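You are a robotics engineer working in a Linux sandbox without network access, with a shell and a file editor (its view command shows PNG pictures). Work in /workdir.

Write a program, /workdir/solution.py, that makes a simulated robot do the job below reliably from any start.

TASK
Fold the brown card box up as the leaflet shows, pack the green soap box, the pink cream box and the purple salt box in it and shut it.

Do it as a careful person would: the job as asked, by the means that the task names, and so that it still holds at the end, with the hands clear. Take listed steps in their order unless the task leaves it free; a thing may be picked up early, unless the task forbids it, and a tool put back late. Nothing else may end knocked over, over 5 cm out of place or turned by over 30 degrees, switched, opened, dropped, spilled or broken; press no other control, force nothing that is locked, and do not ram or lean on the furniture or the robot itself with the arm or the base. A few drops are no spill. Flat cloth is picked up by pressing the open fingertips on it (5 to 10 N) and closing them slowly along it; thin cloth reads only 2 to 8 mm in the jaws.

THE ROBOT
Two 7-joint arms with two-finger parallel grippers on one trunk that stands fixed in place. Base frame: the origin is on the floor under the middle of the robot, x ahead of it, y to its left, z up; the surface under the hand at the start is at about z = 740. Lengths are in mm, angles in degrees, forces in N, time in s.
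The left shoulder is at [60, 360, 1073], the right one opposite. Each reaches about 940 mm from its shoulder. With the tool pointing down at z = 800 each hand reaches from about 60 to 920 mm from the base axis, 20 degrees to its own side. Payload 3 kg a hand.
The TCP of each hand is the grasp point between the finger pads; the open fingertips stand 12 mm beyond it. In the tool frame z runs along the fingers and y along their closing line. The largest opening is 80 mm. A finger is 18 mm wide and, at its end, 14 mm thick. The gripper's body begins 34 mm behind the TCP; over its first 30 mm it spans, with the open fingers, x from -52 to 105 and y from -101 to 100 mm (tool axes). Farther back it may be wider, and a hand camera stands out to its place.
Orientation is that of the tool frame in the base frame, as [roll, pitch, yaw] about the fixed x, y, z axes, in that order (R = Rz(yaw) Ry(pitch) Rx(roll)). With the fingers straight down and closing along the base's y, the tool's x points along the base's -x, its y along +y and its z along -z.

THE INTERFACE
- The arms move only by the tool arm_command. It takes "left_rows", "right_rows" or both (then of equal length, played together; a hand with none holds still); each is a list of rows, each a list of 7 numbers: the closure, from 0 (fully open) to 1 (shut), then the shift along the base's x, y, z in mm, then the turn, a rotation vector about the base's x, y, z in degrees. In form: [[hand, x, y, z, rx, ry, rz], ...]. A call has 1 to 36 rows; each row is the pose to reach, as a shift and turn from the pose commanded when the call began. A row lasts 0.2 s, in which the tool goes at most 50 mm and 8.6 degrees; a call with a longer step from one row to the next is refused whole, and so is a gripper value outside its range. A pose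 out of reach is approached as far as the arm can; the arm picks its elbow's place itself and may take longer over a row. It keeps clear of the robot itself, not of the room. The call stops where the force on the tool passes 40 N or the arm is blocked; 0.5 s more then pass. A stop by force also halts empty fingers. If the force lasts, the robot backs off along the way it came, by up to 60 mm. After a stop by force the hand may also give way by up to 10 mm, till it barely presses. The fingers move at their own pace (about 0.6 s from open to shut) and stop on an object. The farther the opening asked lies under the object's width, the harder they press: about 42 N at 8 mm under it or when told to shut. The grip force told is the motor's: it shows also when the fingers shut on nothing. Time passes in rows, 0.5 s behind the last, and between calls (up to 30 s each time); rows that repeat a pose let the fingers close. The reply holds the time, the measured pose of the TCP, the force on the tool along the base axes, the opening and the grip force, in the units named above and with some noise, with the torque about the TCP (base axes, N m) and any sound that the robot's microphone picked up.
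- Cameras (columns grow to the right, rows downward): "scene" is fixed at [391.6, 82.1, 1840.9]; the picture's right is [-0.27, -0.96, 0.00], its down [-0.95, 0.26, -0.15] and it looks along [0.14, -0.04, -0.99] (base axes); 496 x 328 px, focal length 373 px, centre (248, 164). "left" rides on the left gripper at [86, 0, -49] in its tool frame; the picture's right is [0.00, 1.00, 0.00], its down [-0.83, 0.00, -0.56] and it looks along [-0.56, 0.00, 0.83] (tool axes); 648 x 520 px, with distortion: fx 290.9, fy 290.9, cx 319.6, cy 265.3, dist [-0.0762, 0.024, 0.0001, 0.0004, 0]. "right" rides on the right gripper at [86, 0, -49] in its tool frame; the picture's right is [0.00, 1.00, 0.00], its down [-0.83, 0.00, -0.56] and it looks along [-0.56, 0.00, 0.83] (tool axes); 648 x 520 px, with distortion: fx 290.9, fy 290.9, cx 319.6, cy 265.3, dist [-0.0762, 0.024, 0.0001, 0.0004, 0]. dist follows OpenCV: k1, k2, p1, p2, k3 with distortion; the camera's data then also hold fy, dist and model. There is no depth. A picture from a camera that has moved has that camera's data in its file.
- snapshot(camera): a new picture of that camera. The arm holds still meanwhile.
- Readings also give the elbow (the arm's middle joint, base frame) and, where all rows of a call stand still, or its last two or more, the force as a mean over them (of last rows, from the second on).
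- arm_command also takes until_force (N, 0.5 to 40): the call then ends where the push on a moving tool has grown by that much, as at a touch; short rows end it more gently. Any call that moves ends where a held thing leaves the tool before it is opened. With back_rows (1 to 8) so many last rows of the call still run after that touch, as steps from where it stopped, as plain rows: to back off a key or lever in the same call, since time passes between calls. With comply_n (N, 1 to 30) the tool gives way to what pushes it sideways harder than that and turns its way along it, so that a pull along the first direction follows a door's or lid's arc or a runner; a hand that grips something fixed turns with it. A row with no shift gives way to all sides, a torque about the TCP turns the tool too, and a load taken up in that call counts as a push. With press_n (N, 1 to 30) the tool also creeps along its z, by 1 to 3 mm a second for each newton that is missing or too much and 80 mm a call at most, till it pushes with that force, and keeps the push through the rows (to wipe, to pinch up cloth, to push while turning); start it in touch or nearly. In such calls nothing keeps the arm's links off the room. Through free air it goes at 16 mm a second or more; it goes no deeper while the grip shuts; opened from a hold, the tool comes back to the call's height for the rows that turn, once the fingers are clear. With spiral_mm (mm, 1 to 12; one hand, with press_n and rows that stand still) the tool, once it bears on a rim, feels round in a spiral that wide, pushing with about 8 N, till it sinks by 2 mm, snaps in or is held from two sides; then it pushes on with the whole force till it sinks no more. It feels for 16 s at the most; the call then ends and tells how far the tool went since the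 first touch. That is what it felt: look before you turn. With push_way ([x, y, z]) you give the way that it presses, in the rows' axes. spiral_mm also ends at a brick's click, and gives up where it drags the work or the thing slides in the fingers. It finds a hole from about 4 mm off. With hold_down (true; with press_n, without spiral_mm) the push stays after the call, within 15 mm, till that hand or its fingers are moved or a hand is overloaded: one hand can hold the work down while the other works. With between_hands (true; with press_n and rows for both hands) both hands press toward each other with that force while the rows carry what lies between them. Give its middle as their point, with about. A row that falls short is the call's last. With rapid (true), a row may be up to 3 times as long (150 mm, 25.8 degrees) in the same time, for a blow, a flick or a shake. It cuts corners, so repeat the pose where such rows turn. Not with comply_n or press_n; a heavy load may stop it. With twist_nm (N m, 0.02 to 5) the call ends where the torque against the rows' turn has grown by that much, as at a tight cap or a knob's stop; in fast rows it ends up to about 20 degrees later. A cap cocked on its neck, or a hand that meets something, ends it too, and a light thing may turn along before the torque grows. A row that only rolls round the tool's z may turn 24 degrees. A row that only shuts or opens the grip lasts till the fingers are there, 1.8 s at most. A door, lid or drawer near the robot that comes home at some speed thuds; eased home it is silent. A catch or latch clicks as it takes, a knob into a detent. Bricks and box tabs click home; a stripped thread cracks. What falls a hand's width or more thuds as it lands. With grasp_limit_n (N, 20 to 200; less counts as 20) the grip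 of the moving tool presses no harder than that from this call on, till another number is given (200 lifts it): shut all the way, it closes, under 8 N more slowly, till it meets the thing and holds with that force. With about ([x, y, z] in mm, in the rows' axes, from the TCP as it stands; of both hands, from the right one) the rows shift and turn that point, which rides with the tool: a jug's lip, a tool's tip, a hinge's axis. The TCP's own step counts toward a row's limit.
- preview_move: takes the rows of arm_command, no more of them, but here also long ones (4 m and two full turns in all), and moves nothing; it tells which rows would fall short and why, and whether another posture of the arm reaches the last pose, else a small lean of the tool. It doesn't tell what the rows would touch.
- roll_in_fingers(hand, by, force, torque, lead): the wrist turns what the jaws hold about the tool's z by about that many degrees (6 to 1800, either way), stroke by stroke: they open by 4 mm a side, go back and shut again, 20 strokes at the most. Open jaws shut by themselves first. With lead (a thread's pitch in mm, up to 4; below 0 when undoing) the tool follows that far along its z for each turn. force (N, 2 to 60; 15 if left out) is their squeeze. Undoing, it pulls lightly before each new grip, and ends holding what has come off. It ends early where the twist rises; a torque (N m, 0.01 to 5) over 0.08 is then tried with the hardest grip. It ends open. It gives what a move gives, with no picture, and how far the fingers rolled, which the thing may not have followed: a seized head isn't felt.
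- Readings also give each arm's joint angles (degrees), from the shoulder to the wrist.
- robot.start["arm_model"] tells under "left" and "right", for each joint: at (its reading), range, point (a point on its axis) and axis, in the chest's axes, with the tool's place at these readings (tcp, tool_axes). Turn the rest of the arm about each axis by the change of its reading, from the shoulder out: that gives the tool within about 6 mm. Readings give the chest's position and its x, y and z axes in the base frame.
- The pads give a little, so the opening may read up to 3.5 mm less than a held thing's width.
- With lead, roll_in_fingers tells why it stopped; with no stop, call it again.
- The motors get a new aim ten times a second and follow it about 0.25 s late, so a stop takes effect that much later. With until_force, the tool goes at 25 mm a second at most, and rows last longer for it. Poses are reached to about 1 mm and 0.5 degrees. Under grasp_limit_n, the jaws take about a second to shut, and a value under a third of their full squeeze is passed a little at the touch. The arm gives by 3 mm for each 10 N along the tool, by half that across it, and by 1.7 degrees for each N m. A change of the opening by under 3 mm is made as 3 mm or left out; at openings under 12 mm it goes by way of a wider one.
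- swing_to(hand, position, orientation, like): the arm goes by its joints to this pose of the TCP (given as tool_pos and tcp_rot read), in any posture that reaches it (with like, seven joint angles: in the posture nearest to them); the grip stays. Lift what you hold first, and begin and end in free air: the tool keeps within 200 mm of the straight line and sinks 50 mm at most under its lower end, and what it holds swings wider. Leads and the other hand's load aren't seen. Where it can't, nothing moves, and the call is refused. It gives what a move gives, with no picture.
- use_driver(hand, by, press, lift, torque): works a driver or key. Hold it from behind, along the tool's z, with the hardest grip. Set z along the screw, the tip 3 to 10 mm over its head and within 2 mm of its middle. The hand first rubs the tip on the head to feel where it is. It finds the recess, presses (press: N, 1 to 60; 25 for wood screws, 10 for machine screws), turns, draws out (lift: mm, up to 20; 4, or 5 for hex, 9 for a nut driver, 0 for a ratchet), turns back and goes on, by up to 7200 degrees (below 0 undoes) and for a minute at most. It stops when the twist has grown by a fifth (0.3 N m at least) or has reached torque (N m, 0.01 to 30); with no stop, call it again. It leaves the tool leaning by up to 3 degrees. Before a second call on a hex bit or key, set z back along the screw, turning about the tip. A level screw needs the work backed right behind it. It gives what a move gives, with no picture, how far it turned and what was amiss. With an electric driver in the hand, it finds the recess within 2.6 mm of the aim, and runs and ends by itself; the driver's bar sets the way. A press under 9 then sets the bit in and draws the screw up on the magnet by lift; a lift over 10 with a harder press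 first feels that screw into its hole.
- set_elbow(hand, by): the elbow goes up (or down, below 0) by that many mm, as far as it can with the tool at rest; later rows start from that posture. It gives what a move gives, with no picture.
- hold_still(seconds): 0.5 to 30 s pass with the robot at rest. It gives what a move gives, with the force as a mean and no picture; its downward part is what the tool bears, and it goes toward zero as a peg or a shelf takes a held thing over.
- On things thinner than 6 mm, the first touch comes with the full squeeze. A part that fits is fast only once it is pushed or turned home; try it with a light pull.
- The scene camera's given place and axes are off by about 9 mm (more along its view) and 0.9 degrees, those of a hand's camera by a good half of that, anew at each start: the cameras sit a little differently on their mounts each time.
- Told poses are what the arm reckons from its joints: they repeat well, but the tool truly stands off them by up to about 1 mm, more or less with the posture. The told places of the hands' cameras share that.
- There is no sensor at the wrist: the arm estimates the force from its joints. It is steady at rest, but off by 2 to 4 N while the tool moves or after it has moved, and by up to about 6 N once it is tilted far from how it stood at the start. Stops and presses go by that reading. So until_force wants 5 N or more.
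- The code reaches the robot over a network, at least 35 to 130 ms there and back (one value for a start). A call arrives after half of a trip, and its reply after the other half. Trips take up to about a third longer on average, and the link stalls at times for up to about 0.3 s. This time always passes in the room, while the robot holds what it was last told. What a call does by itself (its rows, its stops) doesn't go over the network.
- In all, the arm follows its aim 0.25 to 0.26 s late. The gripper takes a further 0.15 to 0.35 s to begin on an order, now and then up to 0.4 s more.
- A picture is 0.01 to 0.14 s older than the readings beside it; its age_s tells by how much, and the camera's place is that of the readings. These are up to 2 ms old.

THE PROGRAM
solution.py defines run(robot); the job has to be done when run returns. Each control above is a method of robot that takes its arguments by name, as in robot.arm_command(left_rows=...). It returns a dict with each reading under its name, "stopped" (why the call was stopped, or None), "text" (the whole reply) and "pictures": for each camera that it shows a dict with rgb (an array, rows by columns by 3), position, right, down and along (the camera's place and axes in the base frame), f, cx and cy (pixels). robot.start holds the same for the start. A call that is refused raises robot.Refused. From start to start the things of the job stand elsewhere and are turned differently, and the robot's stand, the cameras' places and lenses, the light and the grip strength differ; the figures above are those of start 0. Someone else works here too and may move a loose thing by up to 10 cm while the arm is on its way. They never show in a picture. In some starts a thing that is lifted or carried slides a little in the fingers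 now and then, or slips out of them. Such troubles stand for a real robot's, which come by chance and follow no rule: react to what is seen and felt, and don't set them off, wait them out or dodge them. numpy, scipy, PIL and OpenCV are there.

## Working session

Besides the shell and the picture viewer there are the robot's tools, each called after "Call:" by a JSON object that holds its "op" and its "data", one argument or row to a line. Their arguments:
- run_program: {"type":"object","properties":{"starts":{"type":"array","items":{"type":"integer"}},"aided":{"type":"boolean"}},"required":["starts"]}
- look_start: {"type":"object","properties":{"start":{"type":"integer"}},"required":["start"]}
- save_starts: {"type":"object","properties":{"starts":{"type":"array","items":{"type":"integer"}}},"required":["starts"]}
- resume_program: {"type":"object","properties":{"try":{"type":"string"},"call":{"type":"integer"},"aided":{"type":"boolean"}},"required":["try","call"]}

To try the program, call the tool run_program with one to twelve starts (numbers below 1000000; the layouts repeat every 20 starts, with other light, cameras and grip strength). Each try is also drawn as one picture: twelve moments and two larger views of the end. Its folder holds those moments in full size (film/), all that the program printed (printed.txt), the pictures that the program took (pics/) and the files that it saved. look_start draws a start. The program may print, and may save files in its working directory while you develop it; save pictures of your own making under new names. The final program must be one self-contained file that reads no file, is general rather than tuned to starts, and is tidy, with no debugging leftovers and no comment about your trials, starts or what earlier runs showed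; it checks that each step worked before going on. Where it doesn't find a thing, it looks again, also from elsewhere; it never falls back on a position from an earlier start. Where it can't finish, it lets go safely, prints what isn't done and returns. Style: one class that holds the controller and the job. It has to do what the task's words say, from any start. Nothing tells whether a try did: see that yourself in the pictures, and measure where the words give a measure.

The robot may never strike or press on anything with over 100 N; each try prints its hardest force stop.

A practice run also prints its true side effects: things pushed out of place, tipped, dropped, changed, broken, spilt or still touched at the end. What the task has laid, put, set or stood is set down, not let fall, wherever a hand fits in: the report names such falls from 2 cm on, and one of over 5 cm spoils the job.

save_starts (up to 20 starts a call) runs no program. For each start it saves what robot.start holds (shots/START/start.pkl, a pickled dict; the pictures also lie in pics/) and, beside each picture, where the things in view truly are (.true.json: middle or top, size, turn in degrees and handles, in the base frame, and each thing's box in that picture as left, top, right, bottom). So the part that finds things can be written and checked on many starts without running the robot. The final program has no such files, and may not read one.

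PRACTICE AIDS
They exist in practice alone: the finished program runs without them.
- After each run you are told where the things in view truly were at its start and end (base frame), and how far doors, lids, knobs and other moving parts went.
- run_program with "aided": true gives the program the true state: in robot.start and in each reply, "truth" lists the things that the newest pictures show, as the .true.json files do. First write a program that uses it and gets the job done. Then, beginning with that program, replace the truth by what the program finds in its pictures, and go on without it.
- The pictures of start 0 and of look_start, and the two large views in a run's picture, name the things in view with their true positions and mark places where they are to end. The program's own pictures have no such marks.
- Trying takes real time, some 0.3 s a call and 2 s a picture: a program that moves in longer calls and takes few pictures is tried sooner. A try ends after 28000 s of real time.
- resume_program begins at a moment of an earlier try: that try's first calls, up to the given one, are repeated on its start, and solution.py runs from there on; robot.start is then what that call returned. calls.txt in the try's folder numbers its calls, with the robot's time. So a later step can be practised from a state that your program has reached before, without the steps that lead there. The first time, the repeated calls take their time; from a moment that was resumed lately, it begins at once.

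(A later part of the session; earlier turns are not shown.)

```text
truly, at the start (base frame, mm): brown card box middle [508.0, 233.0, 741.0], turned 6.0 degrees; green soap box middle [409.0, -63.0, 751.0], turned -112.0 degrees; brown card box inside top [507.0, 235.0, 743.0], turned 6.0 degrees; pink cream box middle [529.0, -86.0, 751.0], turned 118.0 degrees; purple salt box middle [649.0, -87.0, 751.0], turned 112.0 degrees; brown card box back wall middle [495.0, 354.0, 741.0], turned to -0.0 degrees (shut 90.0, open 0.0); brown card box left back ear middle [380.0, 338.0, 741.0], turned to 0.0 degrees (shut 90.0, open 0.0); brown card box left side middle [393.0, 221.0, 741.0], turned to 0.0 degrees (shut 90.0, open 0.0); brown card box right back ear middle [610.0, 363.0, 741.0], turned to 0.0 degrees (shut 90.0, open 0.0); brown card box lid middle [482.0, 468.0, 741.0], turned to 0.0 degrees (shut 90.0, open 0.0); brown card box right side middle [623.0, 246.0, 741.0], turned to -0.0 degrees (shut 90.0, open 0.0); brown card box left lid wing middle [377.0, 461.0, 741.0], turned to 0.0 degrees (shut 90.0, open 0.0); brown card box front wall middle [521.0, 113.0, 741.0], turned to -0.0 degrees (shut 90.0, open 0.0); brown card box left front ear middle [405.0, 104.0, 741.0], turned to -0.0 degrees (shut 90.0, open 0.0); brown card box right lid wing middle [586.0, 483.0, 741.0], turned to 0.0 degrees (shut 90.0, open 0.0); brown card box wall top middle [524.0, 81.0, 741.0], turned to -0.0 degrees (shut 90.0, open 0.0)
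truly, at the end (base frame, mm): brown card box middle [412.0, 290.0, 741.0], turned -10.0 degrees; green soap box middle [409.0, -63.0, 751.0], turned -112.0 degrees; brown card box inside top [412.0, 292.0, 743.0], turned -10.0 degrees; pink cream box middle [529.0, -86.0, 751.0], turned 118.0 degrees; purple salt box middle [649.0, -87.0, 751.0], turned 112.0 degrees; brown card box lid flap middle [471.0, 632.0, 742.0], turned to 0.0 degrees (shut 90.0, open 0.0); brown card box left lid wing middle [350.0, 544.0, 742.0], turned to 0.1 degrees (shut 90.0, open 0.0); brown card box lid middle [452.0, 523.0, 741.0], turned to 0.0 degrees (shut 90.0, open 0.0); brown card box left back ear middle [331.0, 419.0, 770.0], turned to -30.3 degrees (shut 90.0, open 0.0); brown card box right lid wing middle [556.0, 508.0, 742.0], turned to 0.1 degrees (shut 90.0, open 0.0); brown card box back wall middle [432.0, 409.0, 741.0], turned to -0.0 degrees (shut 90.0, open 0.0); brown card box right back ear middle [528.0, 387.0, 770.0], turned to -20.7 degrees (shut 90.0, open 0.0); brown card box left side middle [326.0, 305.0, 771.0], turned to 89.4 degrees (shut 90.0, open 0.0); brown card box right side middle [498.0, 275.0, 771.0], turned to 87.7 degrees (shut 90.0, open 0.0)
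truly, parts that move: brown card box back wall turns from 90 (shut) to 0 (open) degrees: -0 at the start, -0 to 0.1 on the way, -0 at the end; brown card box left back ear turns from 90 (shut) to 0 (open) degrees: 0 at the start, -60.5 to 0.1 on the way, -30.3 at the end; brown card box left side turns from 90 (shut) to 0 (open) degrees: 0 at the start, 0 to 155.6 on the way, 89.4 at the end; brown card box right back ear turns from 90 (shut) to 0 (open) degrees: 0 at the start, -47.7 to 0.2 on the way, -20.7 at the end; brown card box lid turns from 90 (shut) to 0 (open) degrees: 0 at the start, 0 to 0.1 on the way, 0 at the end; brown card box right side turns from 90 (shut) to 0 (open) degrees: -0 at the start, -0 to 152 on the way, 87.7 at the end; brown card box left lid wing turns from 90 (shut) to 0 (open) degrees: 0 at the start, 0 to 0.1 on the way, 0.1 at the end; brown card box front wall turns from 90 (shut) to 0 (open) degrees: -0 at the start, -0 to -0 on the way, -0 at the end
Trouble trying to fold the far front ear: a move was cut short (stopped in row 3 (left hand): the force on the tool passed its limit at 40 N (the readings are from after the stop); the commanded pose is now the measured one).
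Trouble trying to fold the far front ear: the box is not seen where it was.
Trouble trying to fold the far front ear: the box is not seen where it was.
Trouble trying to fold the far front ear: the box is not seen where it was.
Trouble trying to fold the far front ear: the box is not seen where it was.
Not done: fold the far front ear, fold the near front ear, lift the front wall, roll the inner wall in, lock the tabs, fold the near back ear, fold the far back ear, fold the back wall, pack the green soap box, pack the pink cream box, pack the purple salt box, lay the lid out, fold the near wing, bring the lid within reach, fold the far wing, fold the flap, shut the lid.

start 52: the program ran to its end; ended at 453 s after 262 calls; force stops 0; side effects: none; picture: runs/051_start52/film.png
truly, at the start (base frame, mm): brown card box middle [501.0, 162.0, 741.0], turned -10.0 degrees; green soap box middle [637.0, -131.0, 751.0], turned 108.0 degrees; brown card box inside top [501.0, 164.0, 743.0], turned -10.0 degrees; pink cream box middle [499.0, -241.0, 751.0], turned 34.0 degrees; purple salt box middle [432.0, -141.0, 751.0], turned -98.0 degrees; brown card box left side middle [387.0, 182.0, 741.0], turned to -0.0 degrees (shut 90.0, open 0.0); brown card box back wall middle [522.0, 281.0, 741.0], turned to -0.0 degrees (shut 90.0, open 0.0); brown card box left back ear middle [408.0, 298.0, 741.0], turned to 0.0 degrees (shut 90.0, open 0.0); brown card box right side middle [615.0, 142.0, 741.0], turned to -0.0 degrees (shut 90.0, open 0.0); brown card box front wall middle [480.0, 43.0, 741.0], turned to -0.0 degrees (shut 90.0, open 0.0); brown card box left front ear middle [366.0, 67.0, 741.0], turned to -0.0 degrees (shut 90.0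, open 0.0); brown card box right back ear middle [635.0, 258.0, 741.0], turned to 0.0 degrees (shut 90.0, open 0.0); brown card box wall top middle [474.0, 11.0, 741.0], turned to -0.0 degrees (shut 90.0, open 0.0); brown card box right front ear middle [594.0, 26.0, 741.0], turned to -0.0 degrees (shut 90.0, open 0.0); brown card box inner wall middle [468.0, -20.0, 741.0], turned to -0.0 degrees (shut 90.0, open 0.0); brown card box lid middle [542.0, 395.0, 741.0], turned to 0.0 degrees (shut 90.0, open 0.0)
truly, at the end (base frame, mm): brown card box wall top middle [553.0, -236.0, 800.0], turned to 86.5 degrees (shut 90.0, open 0.0); brown card box front wall middle [553.0, -240.0, 771.0], turned to 89.5 degrees (shut 90.0, open 0.0); brown card box inner wall middle [553.0, -232.0, 771.0], turned to 92.8 degrees (shut 90.0, open 0.0); brown card box left side middle [464.0, -150.0, 771.0], turned to 89.6 degrees (shut 90.0, open 0.0); brown card box left lid wing middle [472.0, -146.0, 774.0], turned to 97.2 degrees (shut 90.0, open 0.0); brown card box lid middle [551.0, -141.0, 797.0], turned to 93.8 degrees (shut 90.0, open 0.0)
truly, parts that move: brown card box left side turns from 90 (shut) to 0 (open) degrees: -0 at the start, -0 to 154.1 on the way, 89.6 at the end; brown card box back wall turns from 90 (shut) to 0 (open) degrees: -0 at the start, -0.1 to 90.4 on the way, 88 at the end; brown card box left back ear turns from 90 (shut) to 0 (open) degrees: 0 at the start, -55.3 to 155.3 on the way, 89.5 at the end; brown card box right side turns from 90 (shut) to 0 (open) degrees: -0 at the start, -0 to 149.1 on the way, 89.6 at the end; brown card box front wall turns from 90 (shut) to 0 (open) degrees: -0 at the start, -0 to 90.7 on the way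, 89.5 at the end; brown card box left front ear turns from 90 (shut) to 0 (open) degrees: -0 at the start, -55.4 to 151.5 on the way, 89.6 at the end; brown card box right back ear turns from 90 (shut) to 0 (open) degrees: 0 at the start, -36.4 to 159.1 on the way, 89.7 at the end; brown card box wall top turns from 90 (shut) to 0 (open) degrees: -0 at the start, -0 to 91.2 on the way, 86.5 at the end
The box is folded, packed and shut.

start 54: the program ran to its end; ended at 472 s after 276 calls; force stops 0; side effects: none; picture: runs/051_start54/film.png
truly, at the start (base frame, mm): brown card box middle [499.0, 87.0, 741.0], turned -3.0 degrees; green soap box middle [698.0, -211.0, 751.0], turned -20.0 degrees; brown card box inside top [500.0, 89.0, 743.0], turned -3.0 degrees; pink cream box middle [575.0, -285.0, 751.0], turned 168.0 degrees; purple salt box middle [501.0, -198.0, 751.0], turned 55.0 degrees; brown card box back wall middle [505.0, 208.0, 741.0], turned to -0.0 degrees (shut 90.0, open 0.0); brown card box right back ear middle [620.0, 199.0, 741.0], turned to 0.0 degrees (shut 90.0, open 0.0); brown card box right side middle [615.0, 82.0, 741.0], turned to -0.0 degrees (shut 90.0, open 0.0); brown card box left back ear middle [390.0, 210.0, 741.0], turned to 0.0 degrees (shut 90.0, open 0.0); brown card box lid middle [510.0, 323.0, 741.0], turned to 0.0 degrees (shut 90.0, open 0.0); brown card box right lid wing middle [615.0, 322.0, 741.0], turned to 0.0 degrees (shut 90.0, open 0.0); brown card box left side middle [384.0, 92.0, 741.0], turned to 0.0 degrees (shut 90.0, open 0.0); leaflet middle [814.0, 191.0, 873.0], turned -82.0 degrees; brown card box inner wall middle [491.0, -98.0, 741.0], turned to -0.0 degrees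 (shut 90.0, open 0.0); brown card box left lid wing middle [406.0, 331.0, 741.0], turned to 0.0 degrees (shut 90.0, open 0.0); brown card box front wall middle [494.0, -34.0, 741.0], turned to -0.0 degrees (shut 90.0, open 0.0)
truly, at the end (base frame, mm): brown card box wall top middle [502.0, -254.0, 800.0], turned to 87.8 degrees (shut 90.0, open 0.0); brown card box front wall middle [503.0, -257.0, 771.0], turned to 89.5 degrees (shut 90.0, open 0.0); brown card box inner wall middle [502.0, -250.0, 771.0], turned to 91.5 degrees (shut 90.0, open 0.0); brown card box left side middle [406.0, -177.0, 771.0], turned to 89.8 degrees (shut 90.0, open 0.0); brown card box left lid wing middle [413.0, -172.0, 774.0], turned to 97.1 degrees (shut 90.0, open 0.0); brown card box lid middle [491.0, -159.0, 797.0], turned to 94.0 degrees (shut 90.0, open 0.0); brown card box right side middle [578.0, -156.0, 771.0], turned to 89.6 degrees (shut 90.0, open 0.0)
truly, parts that move: brown card box back wall turns from 90 (shut) to 0 (open) degrees: -0 at the start, -0.2 to 89.1 on the way, 88 at the end; brown card box right back ear turns from 90 (shut) to 0 (open) degrees: 0 at the start, -49 to 156.7 on the way, 89.6 at the end; brown card box right side turns from 90 (shut) to 0 (open) degrees: -0 at the start, -0 to 152.3 on the way, 89.6 at the end; brown card box left back ear turns from 90 (shut) to 0 (open) degrees: 0 at the start, -62.2 to 159.6 on the way, 89.5 at the end; brown card box lid turns from 90 (shut) to 0 (open) degrees: 0 at the start, -2.5 to 94 on the way, 94 at the end; brown card box right lid wing turns from 90 (shut) to 0 (open) degrees: 0 at the start, 0 to 167.1 on the way, 96.6 at the end; brown card box left side turns from 90 (shut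) to 0 (open) degrees: 0 at the start, 0 to 156.1 on the way, 89.8 at the end; brown card box inner wall turns from 90 (shut) to 0 (open) degrees: -0 at the start, -1.2 to 105.7 on the way, 91.5 at the end
The box is folded, packed and shut.

start 55: the program ran to its end; ended at 71 s after 69 calls; force stops 1, the hardest at 40 N; side effects: none; picture: runs/051_start55/film.png
truly, at the start (base frame, mm): brown card box middle [584.0, 67.0, 741.0], turned 1.0 degrees; green soap box middle [480.0, -239.0, 751.0], turned 173.0 degrees; brown card box inside top [584.0, 69.0, 743.0], turned 1.0 degrees; pink cream box middle [620.0, -201.0, 751.0], turned 9.0 degrees; purple salt box middle [636.0, -338.0, 751.0], turned -67.0 degrees; brown card box back wall middle [582.0, 188.0, 741.0], turned to -0.0 degrees (shut 90.0, open 0.0); brown card box left back ear middle [466.0, 183.0, 741.0], turned to 0.0 degrees (shut 90.0, open 0.0); brown card box left side middle [468.0, 65.0, 741.0], turned to 0.0 degrees (shut 90.0, open 0.0); brown card box right back ear middle [697.0, 187.0, 741.0], turned to 0.0 degrees (shut 90.0, open 0.0); brown card box right side middle [700.0, 69.0, 741.0], turned to -0.0 degrees (shut 90.0, open 0.0); brown card box lid middle [580.0, 303.0, 741.0], turned to 0.0 degrees (shut 90.0, open 0.0); brown card box front wall middle [586.0, -54.0, 741.0], turned to -0.0 degrees (shut 90.0, open 0.0); brown card box left lid wing middle [475.0, 305.0, 741.0], turned to 0.0 degrees (shut 90.0, open 0.0); brown card box right lid wing middle [685.0, 309.0, 741.0], turned to 0.0 degrees (shut 90.0, open 0.0); brown card box left front ear middle [471.0, -53.0, 741.0], turned to -0.0 degrees (shut 90.0, open 0.0); brown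 card box wall top middle [587.0, -86.0, 741.0], turned to -0.0 degrees (shut 90.0, open 0.0)
truly, at the end (base frame, mm): brown card box middle [607.0, 71.0, 741.0], turned 8.0 degrees; green soap box middle [480.0, -239.0, 751.0], turned 173.0 degrees; brown card box inside top [607.0, 72.0, 743.0], turned 8.0 degrees; pink cream box middle [620.0, -201.0, 751.0], turned 9.0 degrees; purple salt box middle [636.0, -338.0, 751.0], turned -67.0 degrees; brown card box left lid wing middle [469.0, 293.0, 742.0], turned to 0.1 degrees (shut 90.0, open 0.0); brown card box lid flap middle [558.0, 414.0, 741.0], turned to -0.0 degrees (shut 90.0, open 0.0); brown card box lid middle [574.0, 305.0, 741.0], turned to 0.0 degrees (shut 90.0, open 0.0); brown card box left back ear middle [495.0, 174.0, 769.0], turned to -1.9 degrees (shut 90.0, open 0.0); brown card box back wall middle [590.0, 190.0, 741.0], turned to 0.0 degrees (shut 90.0, open 0.0); brown card box right lid wing middle [677.0, 323.0, 742.0], turned to 0.1 degrees (shut 90.0, open 0.0); brown card box left front ear middle [528.0, -59.0, 769.0], turned to -1.8 degrees (shut 90.0, open 0.0); brown card box left side middle [513.0, 57.0, 769.0], turned to 72.7 degrees (shut 90.0, open 0.0); brown card box inner wall middle [633.0, -113.0, 742.0], turned to -0.0 degrees (shut 90.0, open 0.0); brown card box right back ear middle [705.0, 203.0, 742.0], turned to 0.2 degrees (shut 90.0, open 0.0); brown card box wall top middle [629.0, -81.0, 742.0], turned to -0.0 degrees (shut 90.0, open 0.0)
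truly, parts that move: brown card box back wall turns from 90 (shut) to 0 (open) degrees: -0 at the start, -0 to -0 on the way, 0 at the end; brown card box left back ear turns from 90 (shut) to 0 (open) degrees: 0 at the start, -12.9 to 0.1 on the way, -1.9 at the end; brown card box left side turns from 90 (shut) to 0 (open) degrees: 0 at the start, 0 to 140.6 on the way, 72.7 at the end; brown card box right back ear turns from 90 (shut) to 0 (open) degrees: 0 at the start, 0 to 0.2 on the way, 0.2 at the end; brown card box right side turns from 90 (shut) to 0 (open) degrees: -0 at the start, -0 to 0.1 on the way, 0.1 at the end; brown card box lid turns from 90 (shut) to 0 (open) degrees: 0 at the start, 0 to 0.1 on the way, 0 at the end; brown card box front wall turns from 90 (shut) to 0 (open) degrees: -0 at the start, -0 to 0.4 on the way, 0 at the end; brown card box left lid wing turns from 90 (shut) to 0 (open) degrees: 0 at the start, 0 to 0.1 on the way, 0.1 at the end
Trouble trying to raise the first side: a move was cut short (stopped in row 17 (left hand): the force on the tool passed its limit at 40 N (the readings are from after the stop); the commanded pose is now the measured one).
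Trouble trying to raise the first side: the box is not seen where it was.
Trouble trying to raise the first side: the box is not seen where it was.
Trouble trying to raise the first side: the box is not seen where it was.
Trouble trying to raise the first side: the box is not seen where it was.
Not done: raise the first side, bring the blank within reach, raise the second side, fold the far front ear, fold the near front ear, lift the front wall, roll the inner wall in, lock the tabs, fold the near back ear, fold the far back ear, fold the back wall, pack the green soap box, pack the pink cream box, pack the purple salt box, lay the lid out, fold the near wing, bring the lid within reach, fold the far wing, fold the flap, shut the lid.

start 56: the program ran to its end; ended at 147 s after 96 calls; force stops 0; side effects: none; picture: runs/051_start56/film.png
truly, at the start (base frame, mm): brown card box middle [443.0, 124.0, 741.0], turned 14.0 degrees; green soap box middle [340.0, -260.0, 751.0], turned 4.0 degrees; brown card box inside top [443.0, 125.0, 743.0], turned 14.0 degrees; pink cream box middle [629.0, -128.0, 751.0], turned -118.0 degrees; purple salt box middle [580.0, -277.0, 751.0], turned 16.0 degrees; brown card box right side middle [556.0, 151.0, 741.0], turned to -0.0 degrees (shut 90.0, open 0.0); brown card box back wall middle [415.0, 241.0, 741.0], turned to -0.0 degrees (shut 90.0, open 0.0); brown card box right back ear middle [528.0, 265.0, 741.0], turned to 0.0 degrees (shut 90.0, open 0.0); brown card box right front ear middle [583.0, 37.0, 741.0], turned to -0.0 degrees (shut 90.0, open 0.0); brown card box front wall middle [472.0, 6.0, 741.0], turned to -0.0 degrees (shut 90.0, open 0.0); brown card box left side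 middle [331.0, 96.0, 741.0], turned to -0.0 degrees (shut 90.0, open 0.0); brown card box inner wall middle [487.0, -56.0, 741.0], turned to -0.0 degrees (shut 90.0, open 0.0); brown card box wall top middle [480.0, -25.0, 741.0], turned to -0.0 degrees (shut 90.0, open 0.0); brown card box left back ear middle [303.0, 210.0, 741.0], turned to 0.0 degrees (shut 90.0, open 0.0); leaflet middle [799.0, 112.0, 873.0], turned -88.0 degrees; brown card box left front ear middle [359.0, -18.0, 741.0], turned to -0.0 degrees (shut 90.0, open 0.0)
truly, at the end (base frame, mm): brown card box middle [438.0, 120.0, 741.0], turned -5.0 degrees; brown card box inside top [438.0, 122.0, 743.0], turned -5.0 degrees; pink cream box middle [629.0, -128.0, 751.0], turned -118.0 degrees; purple salt box middle [580.0, -277.0, 751.0], turned 16.0 degrees; brown card box inner wall middle [422.0, -64.0, 742.0], turned to -0.0 degrees (shut 90.0, open 0.0); brown card box left front ear middle [372.0, 34.0, 771.0], turned to 83.1 degrees (shut 90.0, open 0.0); brown card box wall top middle [425.0, -32.0, 742.0], turned to -0.0 degrees (shut 90.0, open 0.0); brown card box left back ear middle [346.0, 242.0, 770.0], turned to -30.6 degrees (shut 90.0, open 0.0); brown card box back wall middle [449.0, 240.0, 741.0], turned to 0.0 degrees (shut 90.0, open 0.0); brown card box right back ear middle [547.0, 226.0, 770.0], turned to -22.3 degrees (shut 90.0, open 0.0); brown card box front wall middle [427.0, 0.0, 742.0], turned to 0.0 degrees (shut 90.0, open 0.0); brown card box right front ear middle [488.0, 24.0, 772.0], turned to 84.4 degrees (shut 90.0, open 0.0); brown card box lid middle [459.0, 355.0, 741.0], turned to -0.0 degrees (shut 90.0, open 0.0); brown card box left side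 middle [351.0, 128.0, 771.0], turned to 88.4 degrees (shut 90.0, open 0.0); brown card box right side middle [525.0, 112.0, 771.0], turned to 88.0 degrees (shut 90.0, open 0.0); brown card box left lid wing middle [355.0, 368.0, 742.0], turned to 0.1 degrees (shut 90.0, open 0.0)
truly, parts that move: brown card box right side turns from 90 (shut) to 0 (open) degrees: -0 at the start, -0 to 152.6 on the way, 88 at the end; brown card box back wall turns from 90 (shut) to 0 (open) degrees: -0 at the start, -0.1 to -0 on the way, 0 at the end; brown card box right back ear turns from 90 (shut) to 0 (open) degrees: 0 at the start, -50 to 0.1 on the way, -22.3 at the end; brown card box right front ear turns from 90 (shut) to 0 (open) degrees: -0 at the start, -50 to 150.5 on the way, 84.4 at the end; brown card box front wall turns from 90 (shut) to 0 (open) degrees: -0 at the start, -0 to -0 on the way, 0 at the end; brown card box left side turns from 90 (shut) to 0 (open) degrees: -0 at the start, -0 to 155.8 on the way, 88.4 at the end; brown card box inner wall turns from 90 (shut) to 0 (open) degrees: -0 at the start, -0 to -0 on the way, -0 at the end; brown card box wall top turns from 90 (shut) to 0 (open) degrees: -0 at the start, -0 to -0 on the way, -0 at the end
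Trouble trying to fold the near front ear: a pose was out of reach.
Trouble trying to fold the near front ear: a pose was out of reach.
Trouble trying to fold the near front ear: a pose was out of reach.
Trouble trying to fold the near front ear: a pose was out of reach.
Trouble trying to fold the near front ear: a pose was out of reach.
Not done: fold the near front ear, lift the front wall, roll the inner wall in, lock the tabs, fold the near back ear, fold the far back ear, fold the back wall, pack the green soap box, pack the pink cream box, pack the purple salt box, lay the lid out, fold the near wing, bring the lid within reach, fold the far wing, fold the flap, shut the lid.

start 58: the program ran to its end; ended at 500 s after 305 calls; force stops 0; side effects: none; picture: runs/051_start58/film.png
truly, at the start (base frame, mm): brown card box middle [457.0, 196.0, 741.0], turned -26.0 degrees; green soap box middle [531.0, -219.0, 751.0], turned -66.0 degrees; brown card box inside top [458.0, 197.0, 743.0], turned -26.0 degrees; pink cream box middle [386.0, -238.0, 751.0], turned 144.0 degrees; purple salt box middle [345.0, -100.0, 751.0], turned -6.0 degrees; brown card box right back ear middle [613.0, 250.0, 741.0], turned to 0.0 degrees (shut 90.0, open 0.0); brown card box right side middle [561.0, 145.0, 741.0], turned to -0.0 degrees (shut 90.0, open 0.0); brown card box back wall middle [511.0, 304.0, 741.0], turned to -0.0 degrees (shut 90.0, open 0.0); brown card box right lid wing middle [658.0, 365.0, 741.0], turned to 0.0 degrees (shut 90.0, open 0.0); leaflet middle [824.0, 152.0, 873.0], turned -81.0 degrees; brown card box lid middle [562.0, 408.0, 741.0], turned to 0.0 degrees (shut 90.0, open 0.0); brown card box right front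 ear middle [509.0, 39.0, 741.0], turned to -0.0 degrees (shut 90.0, open 0.0); brown card box left back ear middle [406.0, 353.0, 741.0], turned to 0.0 degrees (shut 90.0, open 0.0); brown card box front wall middle [404.0, 88.0, 741.0], turned to -0.0 degrees (shut 90.0, open 0.0); brown card box left side middle [354.0, 247.0, 741.0], turned to -0.0 degrees (shut 90.0, open 0.0); brown card box wall top middle [389.0, 59.0, 741.0], turned to -0.0 degrees (shut 90.0, open 0.0)
truly, at the end (base frame, mm): brown card box wall top middle [499.0, -234.0, 800.0], turned to 88.0 degrees (shut 90.0, open 0.0); brown card box front wall middle [499.0, -238.0, 771.0], turned to 89.5 degrees (shut 90.0, open 0.0); brown card box inner wall middle [498.0, -231.0, 771.0], turned to 91.3 degrees (shut 90.0, open 0.0); brown card box left side middle [402.0, -156.0, 771.0], turned to 89.8 degrees (shut 90.0, open 0.0); brown card box left lid wing middle [409.0, -151.0, 774.0], turned to 97.4 degrees (shut 90.0, open 0.0); brown card box lid middle [488.0, -139.0, 797.0], turned to 93.8 degrees (shut 90.0, open 0.0); brown card box right side middle [575.0, -137.0, 771.0], turned to 89.6 degrees (shut 90.0, open 0.0)
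truly, parts that move: brown card box right back ear turns from 90 (shut) to 0 (open) degrees: 0 at the start, -52.8 to 159.9 on the way, 89.6 at the end; brown card box right side turns from 90 (shut) to 0 (open) degrees: -0 at the start, -0 to 153.4 on the way, 89.6 at the end; brown card box back wall turns from 90 (shut) to 0 (open) degrees: -0 at the start, -0.3 to 88.2 on the way, 87.9 at the end; brown card box right lid wing turns from 90 (shut) to 0 (open) degrees: 0 at the start, 0 to 166.2 on the way, 96 at the end; brown card box lid turns from 90 (shut) to 0 (open) degrees: 0 at the start, -2.5 to 93.8 on the way, 93.8 at the end; brown card box right front ear turns from 90 (shut) to 0 (open) degrees: -0 at the start, -52.8 to 151.2 on the way, 89.6 at the end; brown card box left back ear turns from 90 (shut) to 0 (open) degrees: 0 at the start, -64.4 to 157.1 on the way, 89.5 at the end; brown card box front wall turns from 90 (shut) to 0 (open) degrees: -0 at the start, -0 to 90.6 on the way, 89.5 at the end
Trouble trying to lift the front wall: the crease stands at only -8 degrees.
Trouble trying to lay the lid out: a pose was out of reach.
The box is folded, packed and shut.

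start 41: the program ran to its end; ended at 504 s after 298 calls; force stops 1, the hardest at 40 N; side effects: none; picture: runs/051_start41/film.png
truly, at the start (base frame, mm): brown card box middle [621.0, 94.0, 741.0], turned 5.0 degrees; green soap box middle [593.0, -253.0, 751.0], turned -24.0 degrees; brown card box inside top [621.0, 96.0, 743.0], turned 5.0 degrees; pink cream box middle [478.0, -146.0, 751.0], turned 80.0 degrees; purple salt box middle [718.0, -181.0, 751.0], turned -3.0 degrees; brown card box back wall middle [610.0, 214.0, 741.0], turned to -0.0 degrees (shut 90.0, open 0.0); brown card box right back ear middle [726.0, 221.0, 741.0], turned to 0.0 degrees (shut 90.0, open 0.0); brown card box right side middle [737.0, 104.0, 741.0], turned to -0.0 degrees (shut 90.0, open 0.0); brown card box lid middle [600.0, 329.0, 741.0], turned to 0.0 degrees (shut 90.0, open 0.0); brown card box left back ear middle [496.0, 201.0, 741.0], turned to 0.0 degrees (shut 90.0, open 0.0); brown card box right lid wing middle [704.0, 342.0, 741.0], turned to 0.0 degrees (shut 90.0, open 0.0); brown card box left side middle [506.0, 83.0, 741.0], turned to -0.0 degrees (shut 90.0, open 0.0); brown card box front wall middle [632.0, -26.0, 741.0], turned to -0.0 degrees (shut 90.0, open 0.0); brown card box left lid wing middle [495.0, 323.0, 741.0], turned to 0.0 degrees (shut 90.0, open 0.0); brown card box right front ear middle [747.0, -13.0, 741.0], turned to -0.0 degrees (shut 90.0, open 0.0); brown card box left front ear middle [517.0, -34.0, 741.0], turned to -0.0 degrees (shut 90.0, open 0.0)
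truly, at the end (base frame, mm): brown card box middle [550.0, -146.0, 741.0], turned 1.0 degrees; brown card box wall top middle [552.0, -235.0, 800.0], turned to 87.3 degrees (shut 90.0, open 0.0); brown card box front wall middle [552.0, -238.0, 771.0], turned to 89.5 degrees (shut 90.0, open 0.0); brown card box inner wall middle [552.0, -231.0, 771.0], turned to 92.0 degrees (shut 90.0, open 0.0); brown card box left side middle [464.0, -148.0, 771.0], turned to 89.5 degrees (shut 90.0, open 0.0); brown card box left lid wing middle [471.0, -144.0, 775.0], turned to 97.0 degrees (shut 90.0, open 0.0); brown card box lid middle [550.0, -139.0, 797.0], turned to 93.5 degrees (shut 90.0, open 0.0)
truly, parts that move: brown card box back wall turns from 90 (shut) to 0 (open) degrees: -0 at the start, -0.4 to 89.3 on the way, 87.9 at the end; brown card box right back ear turns from 90 (shut) to 0 (open) degrees: 0 at the start, -44.5 to 159.2 on the way, 89.6 at the end; brown card box right side turns from 90 (shut) to 0 (open) degrees: -0 at the start, -0 to 151.2 on the way, 89.5 at the end; brown card box lid turns from 90 (shut) to 0 (open) degrees: 0 at the start, -2.5 to 93.5 on the way, 93.5 at the end; brown card box left back ear turns from 90 (shut) to 0 (open) degrees: 0 at the start, -50.2 to 156.6 on the way, 89.5 at the end; brown card box right lid wing turns from 90 (shut) to 0 (open) degrees: 0 at the start, 0 to 164.6 on the way, 95.2 at the end; brown card box left side turns from 90 (shut) to 0 (open) degrees: -0 at the start, -0 to 152.6 on the way, 89.5 at the end; brown card box front wall turns from 90 (shut) to 0 (open) degrees: -0 at the start, -0 to 90.8 on the way, 89.5 at the end
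Trouble trying to bring the lid within reach: a move was cut short (stopped in row 6 (right hand): the force on the tool passed its limit at 40 N (the readings are from after the stop); the commanded pose is now the measured one).
The box is folded, packed and shut.
```

```bash
cd /workdir; cat src/c_vision.py; cat dev/harness.py
```

```text
    # ------------------------------------------------------------------ pictures

    def view_of(self, camera, picture):
        """Class every pixel by its colour against the table's, which cancels the camera's cast."""
        light = np.log(cv2.GaussianBlur(picture["rgb"].astype(np.float32), (0, 0), 0.8) + 4)
        red, green, blue = np.moveaxis(light, 2, 0)
        warm, tint = red - blue, green - (red + blue) / 2
        if camera not in self.cast:
            bluest = (warm < np.percentile(warm, 8) + 0.1) & (green > 3.7)
            self.cast[camera] = np.median(warm[bluest]), np.median(tint[bluest])
        warm, tint = warm - self.cast[camera][0], tint - self.cast[camera][1]
        classes = np.select(
            [(warm < 0.15) & (np.abs(tint) < 0.08), (warm > 0.56) & (np.abs(tint - 0.04) < 0.1),
             (tint > 0.085) & (warm < 0.55), (tint < -0.09) & (warm > 0.42),
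             (tint < -0.09) & (warm < 0.33)], [TABLE, BROWN, GREEN, PINK, PURPLE], OTHER).astype(np.uint8)
        return SimpleNamespace(
            camera=camera, warm=warm, light=light.mean(2), classes=classes, position=vec(*picture["position"]),
            axes=np.array([picture[axis] for axis in ("right", "down", "along")], float),
            focal=vec(picture["f"], picture.get("fy", picture["f"])), centre=vec(picture["cx"], picture["cy"]),
            distortion=picture.get("dist", (0, 0, 0, 0, 0)))

    def look(self, camera):
        return self.view_of(camera, self.robot.snapshot(camera=camera)["pictures"][camera])

    def eye(self, view):
        """The camera's position and axes, corrected for how it sits on its mount."""
        mount = self.mounts[view.camera]
        turn = Rotation.from_rotvec(mount[3:], degrees=True).as_matrix()
        return view.position + mount[:3] @ view.axes, turn @ view.axes

    def project(self, view, points):
        """Pixels of base-frame points; what is out of the lens's range goes far outside the picture."""
        position, axes = self.eye(view)
        local = (points - position) @ axes.T
        depth = np.maximum(local[..., 2], np.hypot(local[..., 0], local[..., 1]) / 2.5 + 1e-6)
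        x, y = local[..., 0] / depth, local[..., 1] / depth
        k1, k2, p1, p2, k3 = view.distortion
        r2 = np.minimum(x * x + y * y, 2.6)
        radial = 1 + r2 * (k1 + r2 * (k2 + r2 * k3))
        bent = (x * radial + 2 * p1 * x * y + p2 * (r2 + 2 * x * x), y * radial + 2 * p2 * x * y + p1 * (r2 + 2 * y * y))
        return np.stack(bent, -1) * view.focal + view.centre

    @staticmethod
    def sample(image, pixels, smooth=False):
        pixels = pixels.astype(np.float32)
        return cv2.remap(image, pixels[..., 0], pixels[..., 1], cv2.INTER_LINEAR if smooth else cv2.INTER_NEAREST)

    def from_above(self, view):
        """The view's classes on the top-down map."""
        cells = MAP_CORNER + CELL * np.moveaxis(np.indices(MAP_SHAPE), 0, -1)
        return self.sample(view.classes, self.project(view, np.dstack([cells, np.full(MAP_SHAPE, self.table)])))

    @staticmethod
    def match(evidence, shapes_at, yaws, around=None):
        """Best (x, y, yaw) and score of a pattern on a map; shapes_at(yaw) lists weighted polygons."""
        half, best = 110, (-np.inf, None)
        padded = cv2.copyMakeBorder(evidence.astype(np.float32), half, half, half, half, cv2.BORDER_CONSTANT)
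        cells = MAP_CORNER + CELL * np.moveaxis(np.indices(MAP_SHAPE), 0, -1)
        barred = False if around is None else np.linalg.norm(cells - around[:2], axis=2) > 160
        for yaw in yaws:
            pattern = np.zeros((2 * half + 1,) * 2, np.float32)
            for polygon, weight in shapes_at(yaw):
                corners = np.round(polygon[:, 1::-1] / CELL + half).astype(np.int32)
                cv2.fillPoly(pattern, [corners], max(weight, 0) or weight)
            score = np.where(barred, -np.inf, cv2.matchTemplate(padded, pattern, cv2.TM_CCORR) / np.abs(pattern).sum())
            cell = np.unravel_index(score.argmax(), MAP_SHAPE)
            if score[cell] > best[0]:
                best = score[cell], vec(*cells[cell], yaw)
        return best[1], best[0]

    # ------------------------------------------------------------------ the box in pictures

    def world(self, points):
        return spin(self.box[2]).apply(points) + (*self.box[:2], self.table)

    def local(self, points):
        return spin(-self.box[2]).apply(points - vec(*self.box[:2], self.table))

    def placements(self):
        """For each panel, the turn and shift that take it from the flat blank to its place in the box frame."""
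        placed = {None: (np.eye(3), np.zeros(3))}
        for name, (parent, point, axis, _) in PANELS.items():
            turn = Rotation.from_rotvec(vec(*axis, 0) * self.folds[name], degrees=True).as_matrix()
            point, (outer_turn, outer_shift) = vec(*point, CARD / 2), placed[parent]
            placed[name] = outer_turn @ turn, outer_turn @ (point - turn @ point) + outer_shift
        return placed

    def rim(self):
        """Points along all panel edges in the box frame, with each one's edge direction and panel normal."""
        placed, parts = self.placements(), []
        for name, (points, directions) in self.rim_points.items():
            turn, shift = placed[name]
            parts.append((points @ turn.T + shift, directions @ turn.T, np.tile(turn[:, 2], (len(points), 1))))
        return [np.concatenate(part) for part in zip(*parts)]

    @staticmethod
    def along_outline(outline):
        corners = np.c_[outline, np.full(len(outline), CARD / 2)]
        points, directions = [], []
        for start, end in zip(corners, np.roll(corners, -1, 0)):
            length = np.linalg.norm(end - start)
            for way in np.linspace(3, length - 3, int(length / 6)) if length > 12 else ():
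                points.append(start + (end - start) * way / length)
                directions.append((end - start) / length)
        return np.array(points), np.array(directions)

    def silhouette(self, view):
        """Mask of the pixels that the box covers, as it is believed to stand."""
        mask, placed = np.zeros(view.classes.shape, np.uint8), self.placements()
        for name, (_, _, _, outline) in PANELS.items():
            turn, shift = placed[name]
            corners = np.array(outline)
            dense = np.linspace(corners, np.roll(corners, -1, 0), 8, endpoint=False).transpose(1, 0, 2).reshape(-1, 2)
            for face in (0, CARD):
                pixels = self.project(view, self.world(np.c_[dense, np.full(len(dense), face)] @ turn.T + shift))
                cv2.fillPoly(mask, [np.round(pixels * 8).astype(np.int32)], 1, shift=3)
        return mask

    def edges(self, view, span):
        """Pair rim points on the silhouette with the card-to-table edge found within span pixels."""
        points, directions, normals = self.rim()
        pixels = self.project(view, self.world(points))
        tangent = self.project(view, self.world(points + directions)) - pixels
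        length = np.linalg.norm(tangent, axis=1, keepdims=True)
        across = tangent[:, ::-1] * (1, -1) / np.maximum(length, 1e-6)
        lift = self.project(view, self.world(points + normals * CARD / 2)) - pixels
        index = np.tile(np.arange(len(points)), 2)
        outward = np.concatenate([across, -across])
        face = np.sign((lift[index] * outward).sum(1, keepdims=True))
        start = pixels[index] + face * lift[index]
        covered = self.sample(self.silhouette(view), start[:, None] + outward[:, None] * vec(2, 4, 7)[:, None])
        steps = np.arange(-span - 4, span + 4.1, 0.5)
        lines = start[:, None] + outward[:, None] * steps[:, None]
        warm, classes = self.sample(view.warm, lines, smooth=True), self.sample(view.classes, lines)
        inner, outer = warm[:, 1:-15], warm[:, 15:-1]
        level = (inner + outer) / 2
        crossing = ((classes[:, 1:-15] == BROWN) & (classes[:, 15:-1] == TABLE)
                    & (warm[:, 8:-8] >= level) & (warm[:, 9:-7] < level))
        nearest = np.where(crossing, np.abs(steps[8:-8]), np.inf).argmin(1)
        row = np.arange(len(index))
        before, after = warm[row, nearest + 8], warm[row, nearest + 9]
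        offset = steps[nearest + 8] + 0.5 * (before - level[row, nearest]) / np.maximum(before - after, 1e-6)
        keep = crossing.any(1) & ~covered.any(1) & (length[index, 0] > 0.15)
        return index[keep], face[keep] * CARD / 2, (start + outward * offset[:, None])[keep], outward[keep]

    def fit(self, views, creases=(), calibrate=False, spans=(14, 7, 3)):
        """Lay the box's outline on its edges in the views; gives the number of edge points that agree.

        The box's pose and the named creases are free; with calibrate also the cameras' mounts.
        """
        cameras = sorted({view.camera for view in views}) if calibrate else []
        guess = vec(*self.box, *[self.folds[name] for name in creases],
                    *[value for camera in cameras for value in self.mounts[camera]])
        prior = np.r_[guess[:3 + len(creases)], np.zeros(6 * len(cameras))]
        spread = vec(20, 20, 8, *[10] * len(creases), *[4, 4, 4, 0.5, 0.5, 0.5] * len(cameras))

        def adopt(values):
            self.box = values[:3].copy()
            self.folds.update(zip(creases, values[3:]))
            self.mounts.update(zip(cameras, values[3 + len(creases):].reshape(-1, 6).copy()))

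        def misses(values):
            adopt(values)
            points, _, normals = self.rim()
            return np.concatenate([
                ((self.project(view, self.world(points[index] + face * normals[index])) - found) * outward).sum(1)
                for view, (index, face, found, outward) in zip(views, pairs)])

        def residuals(values):
            miss = misses(values) / (span / 4)
            return np.r_[np.sign(miss) * np.sqrt(np.log1p(miss ** 2)), (values - prior) / spread]

        for span in spans:
            pairs = [self.edges(view, span) for view in views]
            if sum(len(pair[0]) for pair in pairs) < 15:
                return 0
            guess = least_squares(residuals, guess, x_scale=np.minimum(spread, 1), max_nfev=15).x
            agreeing = int((np.abs(misses(guess)) < 1.2).sum())
        return agreeing

    def search(self, views, yaws, around=None):
        """Find the box roughly, without a good guess, by matching its shadow on the table from the first view."""
        maps = np.array([self.from_above(view) for view in views])
        evidence = np.sign((maps == BROWN).sum(0) - (maps == TABLE).sum(0))
        placed, eye = self.placements(), self.eye(views[0])[0] - (*self.box[:2], self.table)
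        panels = [np.c_[outline, np.full(len(outline), CARD)] @ placed[name][0].T + placed[name][1]
                  for name, (_, _, _, outline) in PANELS.items()]

        def shapes_at(yaw):
            turned = [spin(yaw).apply(panel) for panel in panels]
            shadows = [eye + (p - eye) * eye[2] / np.maximum(eye[2] - p[:, 2:], 0.3 * eye[2]) for p in turned]
            margins = [(p + 25 * vec(cos(a), sin(a), 0), -1) for p in shadows for a in range(0, 360, 45)]
            return margins + [(p, 1) for p in shadows]

        self.box, score = self.match(evidence, shapes_at, yaws, around)
        return score

    def over_table(self, view):
        """Mask of the pixels that look at the table top; the floor beyond it is as brown as card."""
        rows, columns = np.indices(view.classes.shape)[:, ::4, ::4]
        ground = self.on_level(view, np.dstack([columns, rows]), self.table)
        mask = (self.inside_table(ground) > 0).astype(np.uint8)
        return cv2.resize(mask, view.classes.shape[::-1], interpolation=cv2.INTER_NEAREST)

    def on_level(self, view, pixels, height):
        """Where the rays through the pixels meet a level plane."""
        position, axes = self.eye(view)
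        bent = flat = (pixels - view.centre) / view.focal
        for _ in range(3):
            r2 = (flat ** 2).sum(-1, keepdims=True)
            flat = bent / (1 + r2 * (view.distortion[0] + r2 * view.distortion[1]))
        rays = flat @ axes[:2] + axes[2]
        return position + rays * (height - position[2]) / np.minimum(rays[..., 2:], -0.01)

    def gauge(self, views, creases):
        """Find creases that stand far from their expected angles by trying the silhouette on the views."""
        evidence = []
        for view in views:  # card apart from the box, as drawn on the leaflet, does not count
            card = (view.classes == BROWN) & self.over_table(view)
            _, labels = cv2.connectedComponents(card)
            shares = np.bincount(labels[(card & self.silhouette(view)) > 0], minlength=labels.max() + 1)
            evidence.append((shares > 0.1 * shares.max())[labels] - 3.0 * (view.classes == TABLE))
        for name in creases:
            expected, scores = self.folds[name], {}
            for angle in (expected, *range(-30, 121, 10)):
                self.folds[name] = angle
                scores[angle] = sum(seen[self.silhouette(view) > 0].sum() for view, seen in zip(views, evidence))
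                scores[angle] -= 100 * (angle != expected) + 4 * abs(angle - expected)
            self.folds[name] = max(scores, key=scores.get)

    def agrees(self, views):
        """Whether the views show card, and no bare table, where the box is believed to be."""
        seen = np.concatenate([view.classes[cv2.erode(self.silhouette(view), np.ones((7, 7))) > 0] for view in views])
        return (seen == TABLE).sum() < 0.015 * (seen == BROWN).sum()

    def locate(self, *cameras, creases=()):
        """Update the box's pose and the named creases from new pictures; gives how far the box has moved."""
        views = [self.look(camera) for camera in cameras]
        box, folds = self.box.copy(), dict(self.folds)
        for effort in range(3):
            self.box, self.folds = box.copy(), dict(folds)
            if effort:
                wider = [self.look("scene")] * (effort - 1) + views
                self.search(wider, box[2] + np.arange(-48, 49, 3), around=box)
                self.fit(wider, spans=(16, 8))
            self.fit(views)
            self.gauge(views, creases)
            if self.fit(views, creases, spans=(10, 5, 3)) >= 25 and self.agrees(views):
                return np.linalg.norm((self.box - box) * (1, 1, 2))
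        self.box, self.folds = box, folds
        raise RuntimeError("the box is not seen where it was")


# ======================= dev harness
import json, pickle, sys, traceback, time
SHORT={'left side':('side',-1),'right side':('side',1),'left front ear':('front ear',-1),'right front ear':('front ear',1),'left back ear':('back ear',-1),'right back ear':('back ear',1),'front wall':'front','wall top':'top','inner wall':'inner','back wall':'back','lid':'lid','left lid wing':('wing',-1),'right lid wing':('wing',1),'lid flap':'flap'}
def sh(k): return k if isinstance(k,str) else ''.join(w[0] for w in k[0].split())+'NF'[k[1]>0]
def log(*a): open('log.txt','a').write(' '.join(map(str,a))+'\n')
fm=lambda v,d=0:','.join(f'{x:.{d}f}' for x in v)
class Proxy:
    def __init__(s,r): s._r=r; s.n=0; s.start=r.start; s.Refused=r.Refused; s.T={}; s.seen={}; s.p=None; s.fresh=set(); s.t=r.start['t']
    def __getattr__(s,k):
        def f(**a):
            s.n+=1; o=getattr(s._r,k)(**a); p=s.p; s.fresh=set(); ch=''; s.t=o.get('t',s.t)
            for t in o.get('truth') or []:
                n=t['name']; s.T[n]=t; s.fresh.add(n); q=SHORT.get(n.replace('brown card box ',''))
                if q and abs(t['now']-s.seen.get(n,0))>1.4: s.seen[n]=t['now']; ch+=f" {sh(q)}={t['now']:.0f}"
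                elif 'size' in t and 'centre' in t and 'yaw' in t:
                    v=np.r_[t['centre'],t['yaw'],t['tilt']]
                    if np.abs(v-s.seen.get(n,0)).max()>1.4: s.seen[n]=v; ch+=f" {n.split()[0]}@{fm(v)}"
            fr=sys._getframe(1)
            while fr.f_code.co_name in ('move','go','grip','wait','look','<listcomp>'): fr=fr.f_back
            m=f"{s.n} [{s.t:.0f}] {fr.f_code.co_name}:{fr.f_lineno}"
            if k=='snapshot': m+=' snap '+a['camera']
            else:
                for h in (LEFT,RIGHT):
                    F=spin(-p.box[2]).apply(o[h+'_ft_force'])
                    if h+'_rows' in a or np.linalg.norm(F)>8:
                        tip=p.local(vec(*o[h+'_tool_pos'])+Rotation.from_euler('xyz',o[h+'_tcp_rot'],degrees=True).apply((0,0,12)))
                        m+=f" {h[0].upper()} {fm(tip,1)} F{fm(F)} g{o[h+'_finger_gap']:.1f}"
                open('joints.txt','a').write(json.dumps([s.n,o['left_joint angles'],o['right_joint angles']])+'\n')
                ex=[l for l in o['text'].split('\n') if l.strip() and not l.replace('left','right').startswith(('t:','chest','right_tool','right_tcp','right_ft','right_mean','right_wrist','right_finger_gap','right_grip_f','right_joint','right_elbow','right joints','stops so'))]
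                ch+=' '+' | '.join('TOUCH' if 'as was asked' in l else l[:230] for l in ex)
            log(m+ch); return o
        return f
class Dev(BoxPacker):
    def state(s): return pickle.loads(pickle.dumps({**{k:v for k,v in s.__dict__.items() if k not in('robot','reading','rim_points','marks','skip')},'n':s.robot.n,'t':s.robot.t,'sig':s.reading['left_tool_pos']+s.reading['right_tool_pos']}))
    def truth_err(s):
        T,fresh=s.robot.T,s.robot.fresh
        if 'brown card box' not in fresh: return ''
        b=T['brown card box']; A=[(0,0)]; B=[b['centre'][:2]]
        for k,q in {'left side':(-86.5,0),'right side':(86.5,0),'front wall':(0,-91.5),'back wall':(0,91.5)}.items():
            if 'brown card box '+k in fresh: A.append(q); B.append(T['brown card box '+k]['pivot'][:2])
        A=vec(*A)@[1,1j]; B=vec(*B)@[1,1j]
        z=((B-B.mean())*np.conj(A-A.mean())).sum()+8000*np.exp(1j*np.radians(b['yaw'])); z/=abs(z); o=B.mean()-z*A.mean()
        s.true=vec(o.real,o.imag,np.degrees(np.angle(z))); e=s.box-s.true; e[:2]=spin(-s.box[2]).apply([*e[:2],0])[:2]
        return 'err '+fm(e,1)
    def tf(s): return {q:s.robot.T['brown card box '+n]['now'] for n,q in SHORT.items() if 'brown card box '+n in s.robot.T}
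    def locate(s,*c,creases=()):
        st=s.state(); r='LOST'; t=time.process_time()
        try: r=super().locate(*c,creases=creases); return r
        finally:
            e=s.truth_err(); tf=s.tf()
            log('   LOCATE',r if r=='LOST' else f'moved {r:.1f}',fm(s.box,1),e,*[f"{sh(k)} {s.folds[k]:.0f}/{tf.get(k,999):.0f}" for k in creases],f'{time.process_time()-t:.1f}s')
            pickle.dump(dict(st=st,cams=c,creases=creases,true=s.__dict__.get('true') if e else None,tf=tf,end=s.robot.n),open('looks.pkl','ab'))
    def find_carton(s,v,kind):
        c=super().find_carton(v,kind); t=s.robot.T.get(CARTONS[kind][0])
        if sys._getframe(1).f_code.co_name=='seek':
            log('   CARTON',kind,c and f"{fm(c.place)} local {fm(s.local(c.place),1)} yaw {c.yaw:.0f} h{c.size[2]:.0f} mis {c.misfit:.2f}",c and t and f"err {fm(c.place[:2]-t['centre'][:2],1)} {(c.yaw-t['yaw']+90)%180-90:.1f}")
            pickle.dump(dict(st=s.state(),kind=kind,true=t,end=s.robot.n),open('cartons.pkl','ab'))
        return c
    def plan(s,st):
        p=super().plan(st); log('   PLAN',p,f'slack {s.slack((s.box if p is None else p)[None],st)[0]:.0f}'); return p
    def survey(s):
        super().survey(); log('   SURVEY',fm(s.box,1),s.truth_err(),'leaflet',s.leaflet,{k:fm(v,1) for k,v in s.mounts.items()},{k:fm(c.place) for k,c in s.cartons.items()})
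    def withdraw(s):
        log('   TROUBLE',sys.exc_info()[1]); s.troubles=s.__dict__.get('troubles',0)+1
        if s.troubles>MAXT: raise SystemExit
        super().withdraw()
    def attempt(s,name,step):
        if s.skip and name!=s.skip: return True
        s.skip=None
        if name==UNTIL: raise SystemExit
        s.marks[name]=s.state(); pickle.dump(s.marks,open('marks.pkl','wb')); log('---',name,f'(call {s.robot.n})')
        return super().attempt(name,step)
def run(robot):
    r=Proxy(robot); p=Dev(r); r.p=p; p.marks={}; p.skip=None
    if RESUME:
        sig=vec(*robot.start['left_tool_pos'],*robot.start['right_tool_pos'])
        name,st=min(((n,pickle.loads(bytes.fromhex(h))) for n,h in RESUME),key=lambda x:np.abs(sig-x[1]['sig']).sum())
        r.n=st.pop('n'); st.pop('t'); st.pop('sig'); st.pop('troubles',0); p.__dict__.update(st); p.skip=name; p.wait(0.5)
    try: p.run()
    except SystemExit: print('dev stop')
    except Exception: print(traceback.format_exc()[-700:]); log(traceback.format_exc())
    if r.T:
        try:
            for c in (LEFT,RIGHT): r.snapshot(camera=c)
        except Exception: pass
        log('END',*[f'{sh(k)}={v:.0f}' for k,v in p.tf().items()])
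```

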